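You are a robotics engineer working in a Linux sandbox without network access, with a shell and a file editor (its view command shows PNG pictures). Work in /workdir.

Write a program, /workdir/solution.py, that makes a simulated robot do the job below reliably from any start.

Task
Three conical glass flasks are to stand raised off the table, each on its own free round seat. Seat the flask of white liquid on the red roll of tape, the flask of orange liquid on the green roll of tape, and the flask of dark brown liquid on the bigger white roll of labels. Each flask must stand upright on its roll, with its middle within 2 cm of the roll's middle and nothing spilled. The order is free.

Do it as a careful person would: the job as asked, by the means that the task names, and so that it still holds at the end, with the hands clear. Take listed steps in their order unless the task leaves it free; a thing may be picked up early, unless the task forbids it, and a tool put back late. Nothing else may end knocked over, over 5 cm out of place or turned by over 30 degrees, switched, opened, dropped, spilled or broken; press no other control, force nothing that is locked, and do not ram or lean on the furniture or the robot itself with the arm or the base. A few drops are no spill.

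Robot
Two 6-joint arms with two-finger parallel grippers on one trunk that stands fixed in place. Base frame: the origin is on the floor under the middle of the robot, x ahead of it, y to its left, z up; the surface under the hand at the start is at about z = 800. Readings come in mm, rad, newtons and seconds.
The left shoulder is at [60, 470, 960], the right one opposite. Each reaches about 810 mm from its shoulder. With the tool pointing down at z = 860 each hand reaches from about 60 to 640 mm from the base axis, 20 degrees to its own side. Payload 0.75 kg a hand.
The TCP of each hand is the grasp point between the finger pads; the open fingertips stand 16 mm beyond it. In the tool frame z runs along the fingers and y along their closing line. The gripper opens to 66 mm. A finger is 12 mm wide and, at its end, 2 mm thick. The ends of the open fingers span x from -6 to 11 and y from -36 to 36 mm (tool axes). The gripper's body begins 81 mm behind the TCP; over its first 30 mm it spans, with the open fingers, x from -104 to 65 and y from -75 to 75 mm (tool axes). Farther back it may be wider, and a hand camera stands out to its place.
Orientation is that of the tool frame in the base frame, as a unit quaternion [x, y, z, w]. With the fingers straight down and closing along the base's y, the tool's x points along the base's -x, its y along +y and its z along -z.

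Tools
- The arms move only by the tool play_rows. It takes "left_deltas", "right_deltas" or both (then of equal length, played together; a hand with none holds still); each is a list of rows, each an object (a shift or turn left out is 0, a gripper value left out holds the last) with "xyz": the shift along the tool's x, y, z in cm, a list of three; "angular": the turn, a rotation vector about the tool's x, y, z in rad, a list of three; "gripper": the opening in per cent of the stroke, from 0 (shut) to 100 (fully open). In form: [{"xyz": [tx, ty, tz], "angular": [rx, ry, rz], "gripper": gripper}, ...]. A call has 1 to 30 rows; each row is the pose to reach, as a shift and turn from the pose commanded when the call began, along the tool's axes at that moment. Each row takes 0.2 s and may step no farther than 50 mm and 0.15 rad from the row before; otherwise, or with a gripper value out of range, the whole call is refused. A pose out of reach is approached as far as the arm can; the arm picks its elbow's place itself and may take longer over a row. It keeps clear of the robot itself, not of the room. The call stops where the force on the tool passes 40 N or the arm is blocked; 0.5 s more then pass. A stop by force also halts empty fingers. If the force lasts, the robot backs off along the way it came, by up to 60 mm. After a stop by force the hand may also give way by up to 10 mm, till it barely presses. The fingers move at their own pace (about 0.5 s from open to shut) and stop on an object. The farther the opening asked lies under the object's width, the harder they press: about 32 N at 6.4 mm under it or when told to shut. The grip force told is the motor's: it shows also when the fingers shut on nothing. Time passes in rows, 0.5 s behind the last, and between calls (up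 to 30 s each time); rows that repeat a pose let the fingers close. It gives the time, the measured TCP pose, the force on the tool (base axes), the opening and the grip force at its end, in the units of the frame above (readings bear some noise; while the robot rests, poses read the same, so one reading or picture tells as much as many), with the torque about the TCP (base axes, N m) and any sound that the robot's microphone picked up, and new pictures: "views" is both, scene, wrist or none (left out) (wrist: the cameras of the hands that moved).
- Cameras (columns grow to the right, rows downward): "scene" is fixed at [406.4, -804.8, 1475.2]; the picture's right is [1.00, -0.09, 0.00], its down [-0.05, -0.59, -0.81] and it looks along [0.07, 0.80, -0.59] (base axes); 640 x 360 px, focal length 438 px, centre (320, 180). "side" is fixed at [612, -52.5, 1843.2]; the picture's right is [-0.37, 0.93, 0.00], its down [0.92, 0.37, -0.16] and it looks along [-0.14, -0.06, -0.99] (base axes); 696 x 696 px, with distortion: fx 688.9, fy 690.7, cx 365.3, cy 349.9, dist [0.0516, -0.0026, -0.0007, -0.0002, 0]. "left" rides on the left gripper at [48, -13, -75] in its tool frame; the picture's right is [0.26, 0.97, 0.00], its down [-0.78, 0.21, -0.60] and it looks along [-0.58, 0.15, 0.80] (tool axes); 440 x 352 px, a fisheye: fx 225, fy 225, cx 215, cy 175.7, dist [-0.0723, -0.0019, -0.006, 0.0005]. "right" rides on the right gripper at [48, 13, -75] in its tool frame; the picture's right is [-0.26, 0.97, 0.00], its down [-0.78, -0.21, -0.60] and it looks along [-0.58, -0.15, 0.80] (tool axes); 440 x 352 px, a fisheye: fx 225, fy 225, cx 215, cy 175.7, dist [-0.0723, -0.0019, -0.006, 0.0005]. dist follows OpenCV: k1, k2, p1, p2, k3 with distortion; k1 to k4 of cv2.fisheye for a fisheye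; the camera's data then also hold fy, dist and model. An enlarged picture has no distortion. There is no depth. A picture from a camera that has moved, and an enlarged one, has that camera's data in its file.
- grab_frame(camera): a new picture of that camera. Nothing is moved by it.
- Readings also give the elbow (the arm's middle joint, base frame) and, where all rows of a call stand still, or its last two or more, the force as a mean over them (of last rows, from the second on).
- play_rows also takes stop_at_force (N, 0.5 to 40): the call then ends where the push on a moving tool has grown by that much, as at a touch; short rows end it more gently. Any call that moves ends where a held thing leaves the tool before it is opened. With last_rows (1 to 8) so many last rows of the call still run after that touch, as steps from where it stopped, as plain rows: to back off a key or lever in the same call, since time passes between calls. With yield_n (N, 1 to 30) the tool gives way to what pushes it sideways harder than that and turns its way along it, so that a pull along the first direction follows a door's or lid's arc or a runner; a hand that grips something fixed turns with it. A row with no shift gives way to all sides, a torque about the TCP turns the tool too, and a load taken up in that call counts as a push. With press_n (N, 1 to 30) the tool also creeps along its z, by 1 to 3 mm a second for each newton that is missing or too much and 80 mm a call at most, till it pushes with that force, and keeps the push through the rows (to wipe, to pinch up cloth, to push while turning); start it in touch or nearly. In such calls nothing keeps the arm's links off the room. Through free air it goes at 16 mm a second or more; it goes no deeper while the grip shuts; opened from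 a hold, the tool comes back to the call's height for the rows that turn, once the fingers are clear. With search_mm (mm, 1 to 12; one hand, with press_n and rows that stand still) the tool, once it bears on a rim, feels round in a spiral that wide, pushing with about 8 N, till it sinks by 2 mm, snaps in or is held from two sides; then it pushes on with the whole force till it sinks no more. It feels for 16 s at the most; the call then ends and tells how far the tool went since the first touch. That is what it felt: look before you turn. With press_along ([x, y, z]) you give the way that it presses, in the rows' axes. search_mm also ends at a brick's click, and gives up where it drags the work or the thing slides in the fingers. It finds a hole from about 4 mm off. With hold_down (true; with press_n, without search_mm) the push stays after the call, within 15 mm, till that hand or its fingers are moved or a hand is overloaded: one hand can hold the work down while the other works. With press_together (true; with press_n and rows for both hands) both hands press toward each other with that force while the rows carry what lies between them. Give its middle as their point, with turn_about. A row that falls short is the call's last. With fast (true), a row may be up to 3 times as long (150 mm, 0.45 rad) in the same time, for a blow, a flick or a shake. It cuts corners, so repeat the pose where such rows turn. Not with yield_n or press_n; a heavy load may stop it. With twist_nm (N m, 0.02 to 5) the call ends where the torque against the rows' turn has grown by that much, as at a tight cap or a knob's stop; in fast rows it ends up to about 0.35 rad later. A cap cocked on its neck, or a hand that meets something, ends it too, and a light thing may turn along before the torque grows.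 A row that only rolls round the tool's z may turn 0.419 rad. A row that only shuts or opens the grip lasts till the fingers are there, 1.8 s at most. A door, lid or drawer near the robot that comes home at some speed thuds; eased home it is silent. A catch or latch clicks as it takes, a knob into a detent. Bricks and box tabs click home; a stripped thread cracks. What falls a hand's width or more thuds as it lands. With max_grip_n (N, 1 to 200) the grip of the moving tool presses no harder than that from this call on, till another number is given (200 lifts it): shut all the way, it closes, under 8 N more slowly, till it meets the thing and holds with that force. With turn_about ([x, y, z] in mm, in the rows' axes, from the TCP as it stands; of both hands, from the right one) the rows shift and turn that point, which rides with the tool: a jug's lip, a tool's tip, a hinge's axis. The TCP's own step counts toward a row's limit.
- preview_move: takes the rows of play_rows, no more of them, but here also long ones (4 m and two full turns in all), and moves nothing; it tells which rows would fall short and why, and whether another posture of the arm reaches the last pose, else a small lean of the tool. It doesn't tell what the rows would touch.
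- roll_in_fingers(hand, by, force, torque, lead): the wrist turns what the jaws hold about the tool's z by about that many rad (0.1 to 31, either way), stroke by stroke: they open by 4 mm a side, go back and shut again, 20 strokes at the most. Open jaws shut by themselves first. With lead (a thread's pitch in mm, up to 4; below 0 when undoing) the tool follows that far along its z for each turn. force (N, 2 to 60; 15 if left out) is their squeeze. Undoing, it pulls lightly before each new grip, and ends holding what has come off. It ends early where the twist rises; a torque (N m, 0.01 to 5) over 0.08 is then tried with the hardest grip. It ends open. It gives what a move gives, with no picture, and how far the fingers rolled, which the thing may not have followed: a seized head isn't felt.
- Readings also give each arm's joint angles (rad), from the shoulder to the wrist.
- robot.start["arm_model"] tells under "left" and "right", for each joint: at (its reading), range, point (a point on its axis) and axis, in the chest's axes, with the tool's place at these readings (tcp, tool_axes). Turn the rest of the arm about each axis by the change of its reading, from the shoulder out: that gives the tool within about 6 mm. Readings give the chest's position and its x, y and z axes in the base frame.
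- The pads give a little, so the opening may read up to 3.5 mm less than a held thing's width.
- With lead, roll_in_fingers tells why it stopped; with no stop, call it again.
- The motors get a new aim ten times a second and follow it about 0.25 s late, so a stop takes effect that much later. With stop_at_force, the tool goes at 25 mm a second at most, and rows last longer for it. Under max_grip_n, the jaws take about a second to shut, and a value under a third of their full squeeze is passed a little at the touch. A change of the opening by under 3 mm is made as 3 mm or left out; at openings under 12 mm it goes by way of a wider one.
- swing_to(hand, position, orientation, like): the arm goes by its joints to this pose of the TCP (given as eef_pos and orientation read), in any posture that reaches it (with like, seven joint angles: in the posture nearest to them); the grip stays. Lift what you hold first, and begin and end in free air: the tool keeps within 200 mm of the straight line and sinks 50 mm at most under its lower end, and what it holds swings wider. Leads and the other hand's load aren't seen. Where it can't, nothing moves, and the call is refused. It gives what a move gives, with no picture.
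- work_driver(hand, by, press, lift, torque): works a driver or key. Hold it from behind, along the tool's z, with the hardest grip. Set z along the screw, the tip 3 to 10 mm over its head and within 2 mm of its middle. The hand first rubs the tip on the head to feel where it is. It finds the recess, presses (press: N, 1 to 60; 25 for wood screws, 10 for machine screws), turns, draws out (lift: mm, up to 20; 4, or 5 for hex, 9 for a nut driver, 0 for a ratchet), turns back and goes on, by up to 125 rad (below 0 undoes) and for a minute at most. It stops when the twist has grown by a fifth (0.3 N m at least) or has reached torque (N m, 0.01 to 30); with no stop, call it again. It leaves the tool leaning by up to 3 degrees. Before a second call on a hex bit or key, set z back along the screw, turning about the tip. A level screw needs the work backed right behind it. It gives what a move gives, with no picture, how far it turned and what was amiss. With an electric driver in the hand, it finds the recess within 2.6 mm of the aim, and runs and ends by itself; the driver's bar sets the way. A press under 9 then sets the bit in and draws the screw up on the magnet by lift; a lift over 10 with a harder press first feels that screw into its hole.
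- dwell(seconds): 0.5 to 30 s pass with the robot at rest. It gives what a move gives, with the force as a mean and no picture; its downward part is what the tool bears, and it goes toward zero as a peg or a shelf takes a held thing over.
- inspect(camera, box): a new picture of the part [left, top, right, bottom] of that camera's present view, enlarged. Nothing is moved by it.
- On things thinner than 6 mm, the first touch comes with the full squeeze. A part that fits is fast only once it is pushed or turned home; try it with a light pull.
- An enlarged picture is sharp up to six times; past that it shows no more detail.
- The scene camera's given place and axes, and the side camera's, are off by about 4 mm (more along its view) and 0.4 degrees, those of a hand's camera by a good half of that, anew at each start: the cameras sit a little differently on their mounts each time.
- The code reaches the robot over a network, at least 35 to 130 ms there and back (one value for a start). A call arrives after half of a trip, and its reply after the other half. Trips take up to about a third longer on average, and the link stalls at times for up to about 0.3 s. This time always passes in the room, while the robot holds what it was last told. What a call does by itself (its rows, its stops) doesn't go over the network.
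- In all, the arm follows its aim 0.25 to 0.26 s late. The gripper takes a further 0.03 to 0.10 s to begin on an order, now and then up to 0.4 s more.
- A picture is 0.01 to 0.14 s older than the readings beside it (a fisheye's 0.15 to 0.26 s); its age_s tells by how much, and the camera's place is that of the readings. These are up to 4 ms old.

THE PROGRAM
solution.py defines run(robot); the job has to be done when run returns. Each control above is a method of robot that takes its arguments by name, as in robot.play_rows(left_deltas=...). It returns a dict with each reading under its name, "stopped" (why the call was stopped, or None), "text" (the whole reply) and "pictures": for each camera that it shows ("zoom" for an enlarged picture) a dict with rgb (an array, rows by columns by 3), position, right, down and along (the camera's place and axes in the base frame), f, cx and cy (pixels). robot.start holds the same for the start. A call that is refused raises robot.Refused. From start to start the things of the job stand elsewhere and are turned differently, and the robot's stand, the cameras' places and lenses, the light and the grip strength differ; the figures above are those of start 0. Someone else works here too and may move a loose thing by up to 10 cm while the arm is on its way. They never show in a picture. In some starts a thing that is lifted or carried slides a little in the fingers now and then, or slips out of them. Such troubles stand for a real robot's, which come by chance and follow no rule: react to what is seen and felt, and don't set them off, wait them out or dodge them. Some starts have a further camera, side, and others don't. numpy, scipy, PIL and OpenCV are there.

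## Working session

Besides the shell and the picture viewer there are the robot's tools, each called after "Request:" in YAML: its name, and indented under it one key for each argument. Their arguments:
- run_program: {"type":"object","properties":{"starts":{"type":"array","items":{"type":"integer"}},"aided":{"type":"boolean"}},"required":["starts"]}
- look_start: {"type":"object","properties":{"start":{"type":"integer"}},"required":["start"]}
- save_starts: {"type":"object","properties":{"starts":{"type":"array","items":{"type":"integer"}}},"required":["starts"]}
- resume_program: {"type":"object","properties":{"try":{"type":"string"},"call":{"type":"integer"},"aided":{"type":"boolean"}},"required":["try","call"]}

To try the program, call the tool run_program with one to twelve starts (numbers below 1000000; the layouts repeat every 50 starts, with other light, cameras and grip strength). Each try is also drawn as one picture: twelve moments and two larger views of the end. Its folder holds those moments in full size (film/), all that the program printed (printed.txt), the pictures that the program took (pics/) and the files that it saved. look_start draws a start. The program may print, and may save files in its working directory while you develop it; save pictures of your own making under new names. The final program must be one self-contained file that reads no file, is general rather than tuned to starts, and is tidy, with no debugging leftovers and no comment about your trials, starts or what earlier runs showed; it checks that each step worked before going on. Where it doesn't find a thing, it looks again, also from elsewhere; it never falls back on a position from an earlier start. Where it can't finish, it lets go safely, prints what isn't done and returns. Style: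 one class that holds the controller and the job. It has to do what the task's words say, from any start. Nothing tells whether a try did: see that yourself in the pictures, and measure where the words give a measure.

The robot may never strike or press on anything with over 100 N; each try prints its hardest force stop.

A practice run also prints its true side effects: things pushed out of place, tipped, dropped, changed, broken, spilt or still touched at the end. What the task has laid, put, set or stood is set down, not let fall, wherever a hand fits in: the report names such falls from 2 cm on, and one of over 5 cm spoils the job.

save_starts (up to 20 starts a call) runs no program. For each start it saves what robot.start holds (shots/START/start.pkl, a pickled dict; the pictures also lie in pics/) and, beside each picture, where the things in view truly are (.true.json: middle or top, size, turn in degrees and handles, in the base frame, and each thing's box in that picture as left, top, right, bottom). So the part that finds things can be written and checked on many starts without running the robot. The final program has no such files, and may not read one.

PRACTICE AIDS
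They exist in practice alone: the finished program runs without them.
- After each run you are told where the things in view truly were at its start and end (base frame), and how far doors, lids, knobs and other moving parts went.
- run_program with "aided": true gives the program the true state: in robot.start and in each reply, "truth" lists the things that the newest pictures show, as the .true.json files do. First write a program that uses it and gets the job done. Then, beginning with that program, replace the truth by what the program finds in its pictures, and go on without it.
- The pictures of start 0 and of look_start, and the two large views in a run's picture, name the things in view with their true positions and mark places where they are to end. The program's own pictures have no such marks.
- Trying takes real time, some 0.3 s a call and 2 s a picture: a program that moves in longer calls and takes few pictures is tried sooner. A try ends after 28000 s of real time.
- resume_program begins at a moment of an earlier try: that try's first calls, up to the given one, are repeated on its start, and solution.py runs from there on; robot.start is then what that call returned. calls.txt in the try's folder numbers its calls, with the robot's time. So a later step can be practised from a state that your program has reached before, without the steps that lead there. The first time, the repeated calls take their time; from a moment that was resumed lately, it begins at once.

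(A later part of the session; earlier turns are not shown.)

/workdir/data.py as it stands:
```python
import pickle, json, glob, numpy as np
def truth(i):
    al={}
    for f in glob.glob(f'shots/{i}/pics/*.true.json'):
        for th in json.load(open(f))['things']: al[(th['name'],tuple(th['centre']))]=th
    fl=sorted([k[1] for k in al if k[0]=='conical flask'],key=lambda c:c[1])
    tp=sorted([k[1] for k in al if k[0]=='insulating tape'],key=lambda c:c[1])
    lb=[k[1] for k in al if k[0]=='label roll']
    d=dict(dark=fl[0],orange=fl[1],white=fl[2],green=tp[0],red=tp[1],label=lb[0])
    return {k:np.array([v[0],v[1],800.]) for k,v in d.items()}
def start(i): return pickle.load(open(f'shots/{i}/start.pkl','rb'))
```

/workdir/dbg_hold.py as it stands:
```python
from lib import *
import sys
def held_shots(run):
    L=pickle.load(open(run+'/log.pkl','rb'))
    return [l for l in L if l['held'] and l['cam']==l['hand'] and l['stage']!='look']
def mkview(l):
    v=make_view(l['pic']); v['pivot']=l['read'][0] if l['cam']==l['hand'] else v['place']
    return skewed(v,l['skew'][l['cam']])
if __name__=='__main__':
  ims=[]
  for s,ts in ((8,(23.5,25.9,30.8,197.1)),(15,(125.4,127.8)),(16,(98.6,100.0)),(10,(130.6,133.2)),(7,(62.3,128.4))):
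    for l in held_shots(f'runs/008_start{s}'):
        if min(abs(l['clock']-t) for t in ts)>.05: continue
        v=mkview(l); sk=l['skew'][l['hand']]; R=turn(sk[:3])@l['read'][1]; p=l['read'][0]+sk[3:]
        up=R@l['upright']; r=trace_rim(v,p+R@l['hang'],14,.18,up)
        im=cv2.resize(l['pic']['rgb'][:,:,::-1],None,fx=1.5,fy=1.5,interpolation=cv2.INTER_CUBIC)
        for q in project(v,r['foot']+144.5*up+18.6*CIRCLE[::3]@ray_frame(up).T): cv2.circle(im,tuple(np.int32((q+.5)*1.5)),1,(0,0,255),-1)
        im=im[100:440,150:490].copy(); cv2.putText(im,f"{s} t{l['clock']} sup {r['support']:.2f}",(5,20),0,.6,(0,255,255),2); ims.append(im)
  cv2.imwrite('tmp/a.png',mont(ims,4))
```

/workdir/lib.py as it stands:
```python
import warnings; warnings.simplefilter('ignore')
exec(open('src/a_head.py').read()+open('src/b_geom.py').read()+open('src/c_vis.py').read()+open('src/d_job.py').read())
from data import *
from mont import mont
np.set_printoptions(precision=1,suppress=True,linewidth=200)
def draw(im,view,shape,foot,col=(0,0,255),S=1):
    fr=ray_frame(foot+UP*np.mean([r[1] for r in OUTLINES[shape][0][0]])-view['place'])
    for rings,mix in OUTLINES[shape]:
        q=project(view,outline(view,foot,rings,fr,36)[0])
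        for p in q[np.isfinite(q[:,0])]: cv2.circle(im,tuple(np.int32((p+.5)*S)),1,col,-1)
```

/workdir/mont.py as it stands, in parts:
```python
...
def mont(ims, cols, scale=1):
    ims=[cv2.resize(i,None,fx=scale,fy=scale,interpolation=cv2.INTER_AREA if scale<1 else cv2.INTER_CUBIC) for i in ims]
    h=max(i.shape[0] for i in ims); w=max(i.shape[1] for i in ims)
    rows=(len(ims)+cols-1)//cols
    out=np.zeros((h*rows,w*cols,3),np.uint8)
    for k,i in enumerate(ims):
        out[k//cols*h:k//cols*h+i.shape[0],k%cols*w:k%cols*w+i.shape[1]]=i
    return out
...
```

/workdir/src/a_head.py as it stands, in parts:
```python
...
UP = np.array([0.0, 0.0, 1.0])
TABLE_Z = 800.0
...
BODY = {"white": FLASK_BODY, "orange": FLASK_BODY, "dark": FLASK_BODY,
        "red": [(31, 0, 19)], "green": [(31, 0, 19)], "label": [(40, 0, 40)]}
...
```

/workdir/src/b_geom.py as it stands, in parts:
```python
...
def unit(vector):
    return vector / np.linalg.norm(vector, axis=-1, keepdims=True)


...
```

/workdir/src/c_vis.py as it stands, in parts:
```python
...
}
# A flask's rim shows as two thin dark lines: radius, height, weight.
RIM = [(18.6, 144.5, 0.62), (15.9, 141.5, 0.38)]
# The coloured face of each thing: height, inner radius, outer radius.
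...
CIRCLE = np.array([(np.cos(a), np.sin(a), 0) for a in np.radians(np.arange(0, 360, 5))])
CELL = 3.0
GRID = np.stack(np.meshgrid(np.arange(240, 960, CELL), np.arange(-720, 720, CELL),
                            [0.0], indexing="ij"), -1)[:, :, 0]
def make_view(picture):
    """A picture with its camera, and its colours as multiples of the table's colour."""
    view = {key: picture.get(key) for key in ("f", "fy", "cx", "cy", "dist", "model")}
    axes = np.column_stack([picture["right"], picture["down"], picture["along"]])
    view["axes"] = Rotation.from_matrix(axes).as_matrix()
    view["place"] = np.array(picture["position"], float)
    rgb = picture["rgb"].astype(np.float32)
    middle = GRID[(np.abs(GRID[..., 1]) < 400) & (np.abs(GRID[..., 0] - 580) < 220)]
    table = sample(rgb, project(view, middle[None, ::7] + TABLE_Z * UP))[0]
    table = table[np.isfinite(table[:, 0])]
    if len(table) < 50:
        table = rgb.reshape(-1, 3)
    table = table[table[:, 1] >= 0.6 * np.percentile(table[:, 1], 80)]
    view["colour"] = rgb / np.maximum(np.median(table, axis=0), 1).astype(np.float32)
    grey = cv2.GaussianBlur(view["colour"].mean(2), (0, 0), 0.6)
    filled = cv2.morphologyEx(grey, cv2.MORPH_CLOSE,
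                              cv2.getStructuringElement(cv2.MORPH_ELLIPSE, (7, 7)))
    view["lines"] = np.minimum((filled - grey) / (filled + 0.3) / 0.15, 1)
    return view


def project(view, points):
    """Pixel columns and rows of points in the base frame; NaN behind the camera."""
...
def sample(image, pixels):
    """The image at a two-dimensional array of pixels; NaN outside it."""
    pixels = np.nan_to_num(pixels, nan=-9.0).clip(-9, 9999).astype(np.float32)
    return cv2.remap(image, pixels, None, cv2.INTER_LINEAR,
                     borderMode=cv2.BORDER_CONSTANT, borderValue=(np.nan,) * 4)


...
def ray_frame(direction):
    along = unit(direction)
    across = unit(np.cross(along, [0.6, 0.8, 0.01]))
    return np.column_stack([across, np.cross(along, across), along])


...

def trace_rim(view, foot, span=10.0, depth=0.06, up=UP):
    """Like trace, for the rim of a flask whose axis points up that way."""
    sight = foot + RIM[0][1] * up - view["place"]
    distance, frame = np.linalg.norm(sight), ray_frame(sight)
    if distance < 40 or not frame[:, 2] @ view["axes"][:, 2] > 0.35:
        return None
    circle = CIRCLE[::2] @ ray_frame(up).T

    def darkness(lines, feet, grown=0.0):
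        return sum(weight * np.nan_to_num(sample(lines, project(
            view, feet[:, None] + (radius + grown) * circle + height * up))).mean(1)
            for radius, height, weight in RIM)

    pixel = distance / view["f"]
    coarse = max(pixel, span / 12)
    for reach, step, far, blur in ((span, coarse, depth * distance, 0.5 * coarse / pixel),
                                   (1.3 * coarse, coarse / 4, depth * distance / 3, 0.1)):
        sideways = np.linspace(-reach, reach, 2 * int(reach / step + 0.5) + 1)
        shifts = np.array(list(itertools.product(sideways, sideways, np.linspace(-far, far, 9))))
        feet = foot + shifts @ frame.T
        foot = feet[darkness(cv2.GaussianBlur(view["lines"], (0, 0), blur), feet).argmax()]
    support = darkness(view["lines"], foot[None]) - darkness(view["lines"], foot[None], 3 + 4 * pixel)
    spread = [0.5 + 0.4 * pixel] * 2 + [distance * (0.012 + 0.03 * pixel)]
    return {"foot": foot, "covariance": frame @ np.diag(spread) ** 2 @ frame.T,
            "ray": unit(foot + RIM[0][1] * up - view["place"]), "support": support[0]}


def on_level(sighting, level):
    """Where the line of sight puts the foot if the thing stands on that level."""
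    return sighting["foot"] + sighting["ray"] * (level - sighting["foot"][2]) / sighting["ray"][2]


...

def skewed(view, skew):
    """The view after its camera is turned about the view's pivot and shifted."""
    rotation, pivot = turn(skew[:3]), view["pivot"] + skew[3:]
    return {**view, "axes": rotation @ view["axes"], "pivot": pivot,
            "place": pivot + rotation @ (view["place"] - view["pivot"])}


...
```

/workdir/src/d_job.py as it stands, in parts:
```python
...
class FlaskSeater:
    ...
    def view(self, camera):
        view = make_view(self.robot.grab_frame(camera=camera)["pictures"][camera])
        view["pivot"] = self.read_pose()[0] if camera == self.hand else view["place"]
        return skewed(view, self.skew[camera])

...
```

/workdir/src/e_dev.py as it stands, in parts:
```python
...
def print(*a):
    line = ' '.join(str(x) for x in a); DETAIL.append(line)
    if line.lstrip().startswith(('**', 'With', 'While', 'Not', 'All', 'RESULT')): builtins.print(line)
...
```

View /workdir/start0/pics/000_side.png

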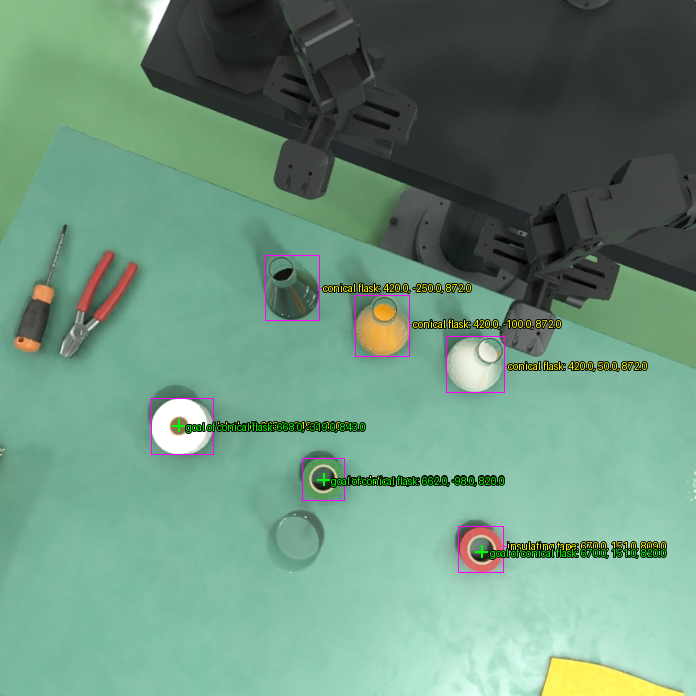

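View /workdir/start0/pics/000_scene.png

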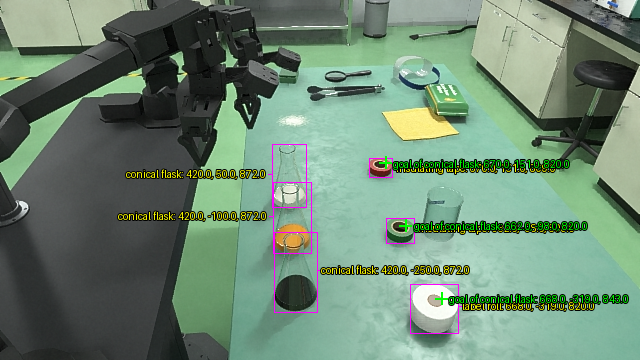

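```bash
cd /workdir; ls runs; ls runs/008_start10 runs/008_start10/film; cat runs/008_start10/detail.txt | head -120; nproc
```

```text
004_start2
005_start2
006_start0
006_start5
007_start0
007_start1
007_start3
008_start10
008_start11
008_start12
008_start13
008_start14
008_start15
008_start16
008_start4
008_start6
008_start7
008_start8
008_start9
009_start10
009_start15
009_start16
runs/008_start10:
calls.txt
detail.txt
film
film.png
log.pkl
pics
printed.txt
solution.py

runs/008_start10/film:
00_0s.png
01_27s.png
02_41s.png
03_65s.png
04_93s.png
05_113s.png
06_145s.png
07_172s.png
08_227s.png
09_282s.png
10_292s.png
11_317s.png
MAP red[505 253 800]e[2 3] white[422 153 800]e[2 3] green[533 133 800]e[1 2] orange[421   3 800]e[1 3] label[ 616 -176  800]e[1 2] dark[ 421 -146  800]e[1 4]
PLAN white left pitch 30 head -5 t 8.4 cpu 0.2
  look 15 rot [ 1.1 -0.9 -1.7] shift [ 8.5 -3.1 21.4] green:1 label:0 orange:1 white:1
  settle [-1.7 -3.  -1.2]
  look 6 rot [ 0.3 -1.8 -3.4] shift [  1.5 -10.1   8.5] dark:0 label:1 orange:1 red:1 white:0
  settle [-2.4  3.6 -5.1] [ 0.8  0.6 -2. ]
  look 4 rot [ 0.8 -1.5 -3.6] shift [  0.4 -10.6   6.2] label:0 orange:1 red:1 white:1
  settle [-1.   0.2  0.6]
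  look 4 rot [ 1.1 -1.8 -3.6] shift [ -2.1 -11.6   6.7] green:0 label:0 white:0
  hold w 33.9 neck [ 0.8 -0.8  1.3]  slid 2.7 foot [420.1 152.2 800.6] t 25.6
  settle [ -0.4  -0.2 -17.6] [ 0.4 -1.2  0.7]
  hold w 33.9 neck [ 1.3 -0.9  0.3]  slid 1.2 foot [419.3 151.  838.6] t 28.1
    follow [3.7 0.6 0. ] missing  rel err [ 0.3 -0.3 -0.9] tilt 0
  glide [-0.3  0.9 -5.2]
  hold w 33.9 neck [ 1.5 -0.7  0.4]  slid 0.3 foot [433.9 172.3 832. ] t 31.0
    follow [2.4 0.8 0. ] missing  rel err [-0.4  1.1 -1.5] tilt 1
  glide [-1.3  1.2 -5.5]
  hold w 33.9 neck [ 1.2 -0.8  1.5]  slid 1.2 foot [502.7 254.5 830.7] t 34.6
    follow [0.3 0.4 0. ] missing {'red'} rel err [ 0.3 -0.1 -1.8] tilt 1
  settle [ 0.2  1.6 -2.5]
  down [5.7 0.4 0.1 0.1] xy [1.  1.4]
  glide [-1.1  0.2 -1.5]
MAP red[505 253 800]e[1 4] white[504 254 819]e[2 3] green[533 133 800]e[1 2] orange[421   3 800]e[1 3] label[ 616 -176  800]e[1 2] dark[ 421 -146  800]e[1 4]
PLAN orange left pitch 30 head -16 t 47.1 cpu 0.1
  look 15 rot [ 2.4 -1.6 -1.7] shift [  3.3 -12.1  23.6] dark:1 label:0 orange:1
  settle [-2.6 -2.6  0.6]
  look 6 rot [ 0.8 -2.  -3.1] shift [ -3.4 -10.4   8.5] dark:1 green:1 label:1 orange:0 white:1
  settle [-1.3 -0.9 -0.1]
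  look 4 rot [ 0.9 -2.1 -3. ] shift [-4.2 -9.4  7.8] green:0 label:0 orange:0
  settle [-0.5  0.5 -0.9]
  look 4 rot [ 0.9 -1.9 -3.1] shift [ -4.  -10.3   6.7] label:0 orange:0
  hold w 33.9 neck [ 1.5 -0.9 -0.8]  slid 0.6 foot [422.2   3.1 799.9] t 62.0
  settle [ -0.3  -0.6 -11.3] [ 0.1 -0.3 -0.3]
  hold w 33.9 neck [ 2.  -0.7 -0.5]  slid 0.6 foot [422.2   2.1 837. ] t 64.3
    follow [0.4 0.6 0. ] missing  rel err [-0.8  0.4 -1.5] tilt 0
  glide [-0.8  0.5 -5.1]
  hold w 33.9 neck [ 1.6 -0.6 -0.7]  slid 0.4 foot [461.8  51.5 831.7] t 67.3
    follow [ 2.7 -0.2  0. ] missing  rel err [-0.9  0.  -2.8] tilt 0
  glide [-0.7  1.9 -5.8]
  hold w 33.9 neck [ 1.4 -0.8 -0.8]  slid 0.3 foot [531.5 137.3 831.1] t 70.8
    follow [0.6 0.1 0. ] missing {'green'} rel err [-1.4  2.1 -1.4] tilt 1
  settle [ 1.5 -0.1  0.5]
  down [ 7.6  2.1 -0.5 -0.6 -0.8] xy [ 3.7 -1.6]
  glide [-0.5  0.7  0.3]
MAP red[505 253 800]e[1 4] white[503 254 819]e[1 3] green[533 133 800]e[-1  3] orange[535 131 819]e[1 3] label[ 616 -176  800]e[1 2] dark[ 421 -146  800]e[1 4]
PLAN dark right pitch 30 head 6 t 85.0 cpu 0.0
  look 15 rot [-4.5  0.4  3.8] shift [ 6.9 12.5 17.9] dark:1 label:1 orange:0 white:1
  settle [ 0.  -0.5 -2.3]
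  look 6 rot [-3.5 -0.7  4.9] shift [-4.8 13.3  3.4] dark:1 label:0 orange:0 white:1
  settle [-3.5 -4.7 -6.2] [ 1.1  0.2 -0.6]
  look 4 rot [-3.8 -1.   5. ] shift [-5.3 13.3  0.6] dark:0 label:0 orange:0 white:0
  settle [0.6 1.3 0.7]
  look 4 rot [-3.9 -1.   5. ] shift [-6.6 13.8  0.6] dark:0 label:0 orange:0 white:0
  hold w 32.8 neck [ 1.   0.4 -2. ]  slid 3.7 foot [ 419.6 -146.6  801.6] t 100.2
  settle [ -1.1   0.6 -20.2] [-0.4 -1.   0.9]
  hold w 32.8 neck [ 0.8  0.2 -2.1]  slid 0.3 foot [ 419.  -147.8  837.8] t 102.7
    follow [2.5 1.9 0. ] missing  rel err [ 0.8  1.  -0.2] tilt 0
  ** STOP 106.3 stopped in row 7 (right hand): the held thing left the tool; the commanded pose is now the measured one [('stopped in row 7 (right hand)', 'the held thing left the tool; the commanded pose is now the measured one')]
With the flask of dark brown liquid: stopped in row 7 (right hand): the held thing left the tool; the commanded pose is now the measured one
  glide [1.  1.2 6.1]
MAP red[505 253 800]e[1 4] white[504 254 819]e[2 3] green[533 133 800]e[-1  3] orange[535 131 819]e[1 3] label[ 616 -176  800]e[1 2] dark[ 481 -154  800]e[1 2]
PLAN dark right pitch 30 head 1 t 113.1 cpu 0.0
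  look 15 rot [-4.1  1.3  3.9] shift [10.4 10.1 16.2] dark:1 label:1
  settle [-0.1  0.9 -1.5]
  look 6 rot [-3.8  0.7  4.9] shift [-0.8 13.1  7.1] dark:1 label:0 orange:0 white:1
  settle [-0.8  0.7  1.6]
  look 4 rot [-3.9  0.3  5.1] shift [-1.8 13.1  2.8] dark:0 label:0 orange:0
  settle [-0.2 -1.2 -1.2]
  look 4 rot [-4.   0.   5.2] shift [-2.8 13.4  0.7] dark:0 label:1 orange:1
  hold w 32.8 neck [ 3.9  0.2 -0.4]  slid 0.6 foot [ 483.4 -153.8  799.9] t 128.1
  settle [ -1.8  -1.6 -15.7] [ 0.6 -0.1 -0.5]
  hold w 32.8 neck [ 4.7 -0.1 -1.3]  slid 1.3 foot [ 483.2 -153.5  837.7] t 130.6
    follow [-1.2  1.7  0. ] missing  rel err [ 0.3  1.1 -1.3] tilt 0
  glide [-0.9 -1.5 -2.9]
  hold w 32.8 neck [ 4.7 -0.1 -1.3] NO RIM slid 0.0 foot [ 507.7 -160.2  834.1] t 133.2
    follow [0.6 0.2 0. ] missing  rel err [-0.4  1.8 -0.9] tilt 0
  ** STOP 137.4 stopped in row 10 (right hand): the held thing left the tool; the commanded pose is now the measured one [('stopped in row 10 (right hand)', 'the held thing left the tool; the commanded pose is now the measured one')]
With the flask of dark brown liquid: stopped in row 10 (right hand): the held thing left the tool; the commanded pose is now the measured one
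  glide [-0.7  0.9 11.5]
MAP red[505 253 800]e[1 4] white[503 254 819]e[1 3] green[533 133 800]e[-1  3] orange[535 131 819]e[1 3] label[ 616 -176  800]e[1 2] dark[ 604 -201  800]e[158 -65]
PLAN dark right pitch 30 head -10 t 144.5 cpu 0.0
  look 15 rot [-6.5 -0.7  8.6] shift [ 1.5 12.1  4.9] dark:2 label:2
  settle [-1.9  0.  -3.9]
  look 6 rot [-6.6 -0.   8.9] shift [-0.8 12.8  4.1] dark:1 label:1
  settle [ 1.7 -0.4  3.3]
  look 4 rot [-6.4  0.1  9. ] shift [-1.5 14.3  2.3] label:0
With the flask of dark brown liquid: the flask of dark brown liquid is not where it was
  glide [  0.9  -0.8 -12.1]
  missing {'dark'}
  look 15 rot [ 1.8 -3.  -1.8] shift [-0.5 -3.2 12.5] label:0
  missing {'dark', 'green', 'red', 'white', 'orange'}
  look 15 rot [ 2.2 -3.1 -1.9] shift [ 0.9 -6.2 11.6] label:0 orange:0 white:0
  missing {'dark'}
  look 15 rot [-6.3 -2.5  7.7] shift [ 4.6 11.1 11.6] orange:0
  missing {'white', 'label', 'dark', 'red'}
  look 15 rot [-4.6 -0.1  3.7] shift [ 1.3 10.9  7.9] label:0 white:0
  missing {'orange', 'green'}
MAP red[505 253 800]e[1 4] white[504 254 819]e[2 3] green[533 133 800]e[-1  3] orange[535 131 819]e[1 3] label[ 616 -176  800]e[1 2] dark[ 595 -202  800]e[149 -66]
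PLAN dark right pitch 30 head -9 t 195.7 cpu 0.1
  look 15 rot [-4.5  0.3  3.1] shift [ 0.4 11.3  7. ] dark:1 label:1
  settle [-1.1  2.1 -2. ]
  look 6 rot [-4.2  0.9  3.6] shift [-2.2 15.3  7.7] dark:0 label:0
  settle [-0.3  1.   0.6]
  look 4 rot [-4.2  1.1  3.6] shift [-2.2 15.3  3.1] label:0
With the flask of dark brown liquid: the flask of dark brown liquid is not where it was
  glide [ 0.1 -0.2 -1.9]
MAP red[505 253 800]e[1 4] white[504 254 819]e[2 3] green[533 133 800]e[-1  3] orange[535 131 819]e[1 3] label[ 616 -176  800]e[1 2] dark[ 604 -201  800]e[158 -65]
PLAN dark right pitch 30 head -10 t 211.8 cpu 0.0
  look 15 rot [-6.5  0.3  7. ] shift [ 4.4 13.7  5.3] dark:2 label:2
  settle [-2.3  1.1 -5.7]
  look 6 rot [-4.3  1.4  4.8] shift [ 1.6 13.1  5.8] label:1 orange:1
With the flask of dark brown liquid: the flask of dark brown liquid is not where it was
  glide [ 1.   1.  -2.2]
MAP red[505 253 800]e[1 4] white[503 254 819]e[1 3] green[533 133 800]e[-1  3] orange[535 131 819]e[1 3] label[ 616 -176  800]e[1 2] dark[ 604 -202  800]e[158 -66]
PLAN dark right pitch 30 head -10 t 226.3 cpu 0.1
  look 15 rot [-6.4  0.7  8.4] shift [ 8.8 11.5  2.7] dark:2 label:2
  settle [-0.6  1.6 -2.6]
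  look 6 rot [-4.   2.   5.1] shift [ 4.3 11.6  5.8] label:1 orange:1
With the flask of dark brown liquid: the flask of dark brown liquid is not where it was
  glide [-0.6 -0.3 -3.4]
2
```

```bash
cd /workdir; cp -r src src_v1; grep -h RESULT runs/00[78]*/printed.txt | cut -c1-150 | head -8; python - <<'E'
import re
s=open('src/c_vis.py').read()
a=s.index('def trace_rim'); b=s.index('def on_level')
s=s[:a]+'''def trace_rim(view, foot, span=10.0, depth=0.06, up=UP):
    """Like trace, for the rim of a flask whose axis points up that way."""
    sight = foot + RIM[0][1] * up - view["place"]
    distance, frame = np.linalg.norm(sight), ray_frame(sight)
    if distance < 40 or not frame[:, 2] @ view["axes"][:, 2] > 0.35:
        return None
    rings = [radius * CIRCLE[::2] @ ray_frame(up).T + height * up for radius, height in RIM]
    pixel = distance / view["f"]
    box = np.array([span, span, depth * distance])
    cell = max(pixel, span / 12) * np.array([1, 1, 0.6 * distance / RIM[0][0]])
    passes = []
    for blur in (0.5 * cell[0] / pixel, 0.1):
        steps = [range(-count, count + 1) for count in np.rint(box / cell).astype(int)]
        feet = foot + (cell * list(itertools.product(*steps))) @ frame.T
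        lines = cv2.GaussianBlur(view["lines"], (0, 0), blur)
        outer, inner = (np.nan_to_num(sample(lines, project(view, feet[:, None] + ring))).mean(1)
                        for ring in rings)
        passes.append(np.sqrt(outer * inner))
        foot, box, cell = feet[passes[-1].argmax()], np.minimum(box, 1.25 * cell), cell / 4
    spread = [0.5 + 0.4 * pixel] * 2 + [distance * (0.012 + 0.03 * pixel)]
    return {"foot": foot, "covariance": frame @ np.diag(spread) ** 2 @ frame.T,
            "ray": unit(foot + RIM[0][1] * up - view["place"]),
            "support": passes[1].max() - np.median(passes[0])}


'''+s[b:]
s=s.replace('''two thin dark lines: radius, height, weight.
RIM = [(18.6, 144.5, 0.62), (15.9, 141.5, 0.38)]''','''two thin dark rings: radius, height.
RIM = [(18.6, 144.5), (15.9, 141.5)]''')
s=s.replace('(7, 7)))','(5, 5)))').replace('(filled + 0.3) / 0.15, 1)','(filled + 0.3) / 0.07, 1)')
s=s.replace('''def skewed(view''','''def free_table(view, places):
    """For each cell of the grid, how far it is from any edge that no mapped thing explains."""
    colour = cv2.GaussianBlur(np.log(view["colour"] + 0.1), (0, 0), 1.0)
    edges = np.hypot(*np.gradient(colour, axis=(0, 1))).max(2)
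    for name, place in places.items():
        rings = [place + (radius + 14) * CIRCLE + height * UP for radius, _, top in BODY[name]
                 for height in (TABLE_Z - place[2], top + 5)]
        pixels = np.nan_to_num(project(view, np.concatenate(rings))).clip(-999, 9999)
        cv2.fillConvexPoly(edges, cv2.convexHull(np.int32(pixels)), 0)
    busy = np.uint8(sample(edges, project(view, GRID + TABLE_Z * UP)) > 0.025)
    _, patches, stats, _ = cv2.connectedComponentsWithStats(busy)
    busy[stats[patches, cv2.CC_STAT_AREA] < 12] = 0
    return CELL * cv2.distanceTransform(1 - busy, cv2.DIST_L2, 5)


def skewed(view''')
open('src/c_vis.py','w').write(s)
E
cat > dbg_clutter.py <<'E'
from lib import *
from dbg_hold import mkview
ims=[]
for s in (4,6,7,9,11,12,13,15):
    L=pickle.load(open(f'runs/008_start{s}/log.pkl','rb'))
    for l in L[2:4]:
        v=mkview(l); d=free_table(v,l['places'])
        im=np.uint8(np.nan_to_num(sample(l['pic']['rgb'][:,:,::-1].astype(np.float32),project(v,GRID+800*UP)))*.7)
        im[d==0]=(0,255,255)
        b=l['places']['orange']+[330,0,0]
        cv2.circle(im,(int((b[1]+720)/3),int((b[0]-240)/3)),13,(0,0,255),1)
        ims.append(im)
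cv2.imwrite('tmp/a.png',mont(ims,4))
E
rm -f tmp/a.png; python dbg_clutter.py; cat test_fix.py
```

```text
RESULT white: 2 (est 3) z 19 tilt 0; orange: 2 (est 2) z 19 tilt 0; dark: 1 (est 1) z 40 tilt 0; t 150.0
RESULT white: 4 (est 1) z 19 tilt 0; orange: 1 (est 1) z 19 tilt 0; dark: 2 (est 2) z 40 tilt 0; t 124.8
RESULT white: 5 (est 4) z 19 tilt 0; orange: 2 (est 3) z 19 tilt 0; dark: 5 (est 5) z 40 tilt 0; t 122.8
RESULT white: 3 (est 2) z 19 tilt 0; orange: 2 (est 3) z 19 tilt 0; dark: 174 (est 28) z -42 tilt 99; t 316.9
RESULT white: 2 (est 6) z 19 tilt 0; orange: 3 (est 3) z 19 tilt 0; dark: 7 (est 8) z 40 tilt 0; t 118.1
RESULT white: 3 (est 3) z 19 tilt 0; orange: 4 (est 4) z 19 tilt 0; dark: 1 (est 2) z 40 tilt 0; t 120.7
RESULT white: 5 (est 4) z 19 tilt 0; orange: 3 (est 5) z 19 tilt 0; dark: 5 (est 5) z 40 tilt 0; t 115.6
RESULT white: 5 (est 6) z 19 tilt 0; orange: 1 (est 5) z 19 tilt 0; dark: 5 (est 4) z 40 tilt 0; t 113.5
from lib import *
import sys,time
t0=time.time()
for cam in ('scene','side'):
  st={n:[] for n in BODY}
  for i in range(60):
    v=make_view(start(i)['pictures'][cam]); T=truth(i)
    for n in BODY:
        s=find(v,n,800)
        if s is None: print('  miss',cam,i,n); continue
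        e=apart(s['place'],T[n])
        if e>26: print('  FALSE',cam,i,n,s['place'],s['support'],s['merit'])
        else: st[n].append((e,s['support'],s['merit']))
  for n in BODY:
        A=np.array(st[n]); np.set_printoptions(precision=2)
        print(cam,n,'err',np.percentile(A[:,0],[50,100]),'sup',np.sort(A[:,1])[[0,1,2,25]],'merit',np.sort(A[:,2])[[0,1,2,25]])
print(time.time()-t0)
```

View /workdir/tmp/a.png

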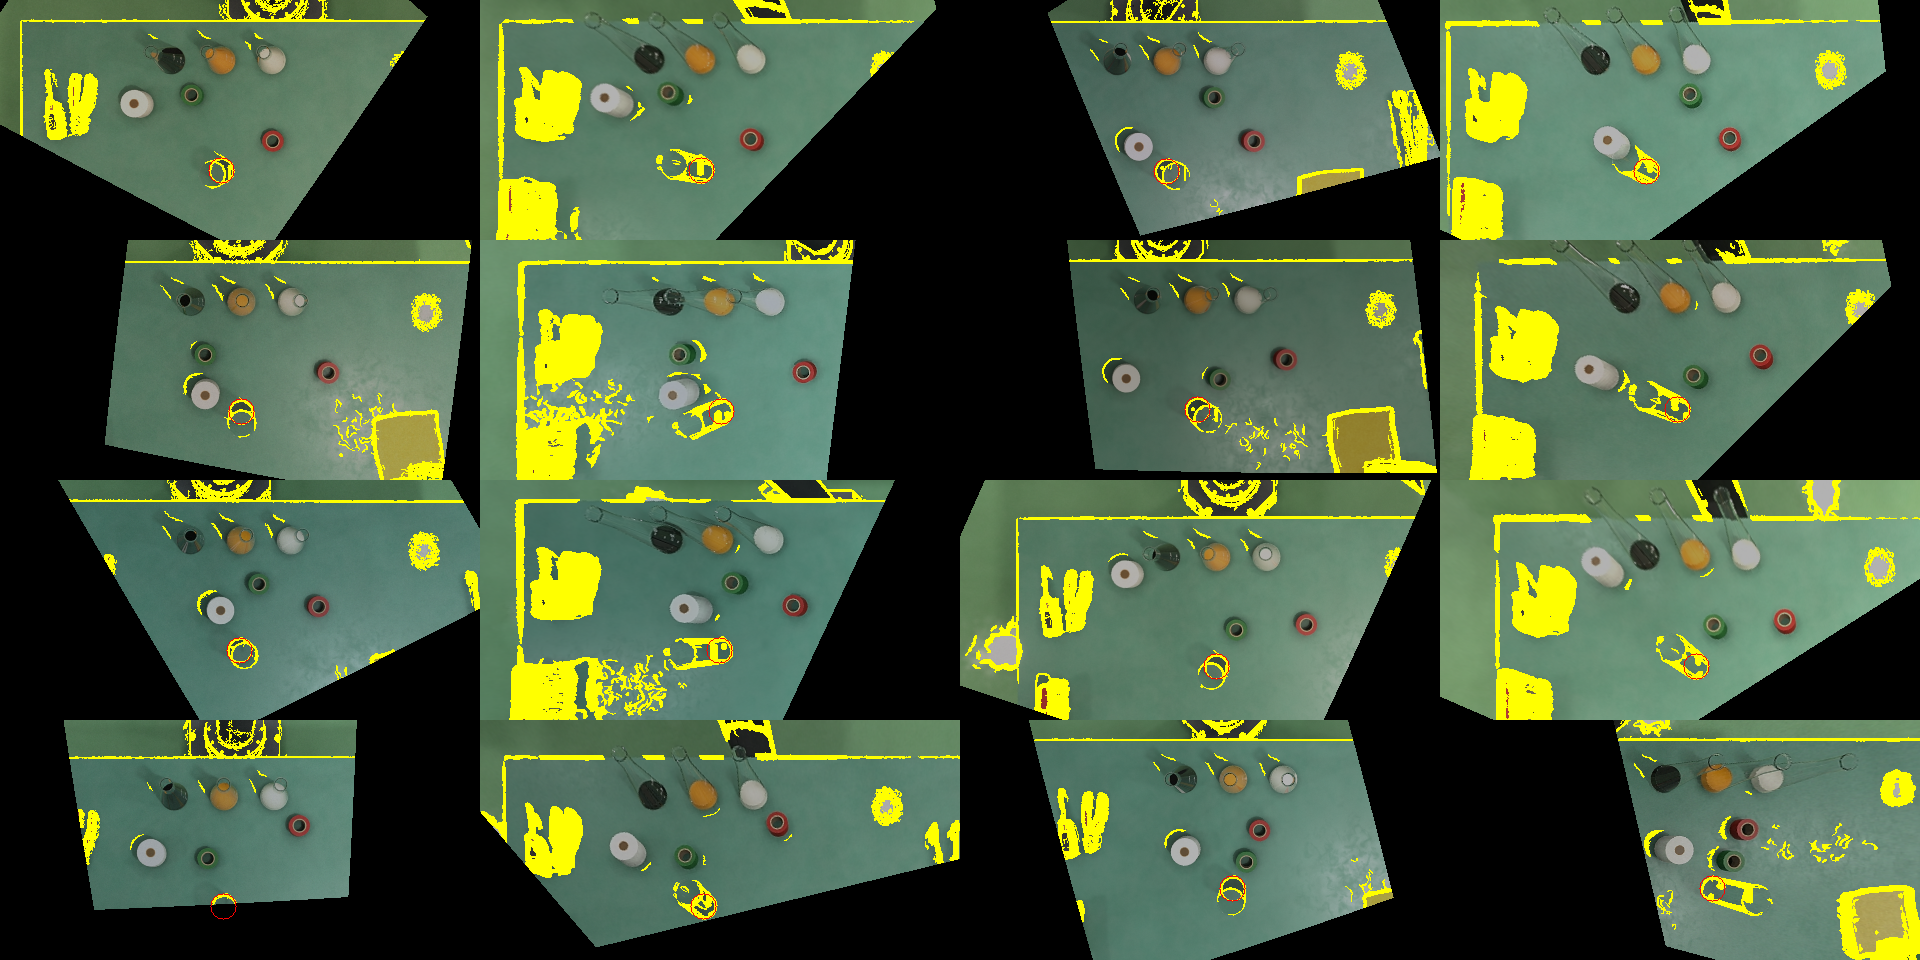

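```bash
cd /workdir; cat > dbg_clutter.py <<'E'
from lib import *
from dbg_hold import mkview
import sys
def free_table(view, places):
    colour = np.log(view["colour"] + 0.1)
    edges = np.abs(cv2.GaussianBlur(colour, (0, 0), 0.8) - cv2.GaussianBlur(colour, (0, 0), 1.6)).max(2)
    edges = cv2.GaussianBlur(edges,(0,0),1.0)
    for name, place in places.items():
        rings = [place + (radius + 22) * CIRCLE + height * UP for radius, _, top in BODY[name]
                 for height in (TABLE_Z - place[2], top + 5)]
        pixels = np.nan_to_num(project(view, np.concatenate(rings))).clip(-999, 9999)
        cv2.fillConvexPoly(edges, cv2.convexHull(np.int32(pixels)), 0)
    e=sample(edges, project(view, GRID + TABLE_Z * UP))
    print('%.4f'%np.nanmedian(e),end=' ')
    busy = np.uint8(e > float(sys.argv[1])+np.nanmedian(e))
    _, patches, stats, _ = cv2.connectedComponentsWithStats(busy)
    busy[stats[patches, cv2.CC_STAT_AREA] < 20] = 0
    return CELL * cv2.distanceTransform(1 - busy, cv2.DIST_L2, 5)
ims=[]
for s in (4,6,7,9,11,12,13,15):
    L=pickle.load(open(f'runs/008_start{s}/log.pkl','rb'))
    for l in L[2:4]:
        v=mkview(l); d=free_table(v,l['places'])
        im=np.uint8(np.nan_to_num(sample(l['pic']['rgb'][:,:,::-1].astype(np.float32),project(v,GRID+800*UP)))*.7)
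        im[d==0]=(0,255,255)
        b=l['places']['orange']+[330,0,0]
        cv2.circle(im,(int((b[1]+720)/3),int((b[0]-240)/3)),13,(0,0,255),1)
        ims.append(im[:,30:-70])
cv2.imwrite('tmp/a.png',mont(ims,4))
E
rm -f tmp/a.png; python dbg_clutter.py 0.009
```

```text
0.0054 0.0028 0.0033 0.0028 0.0061 0.0032 0.0025 0.0044 0.0056 0.0028 0.0030 0.0025 0.0054 0.0037 0.0027 0.0064 
```

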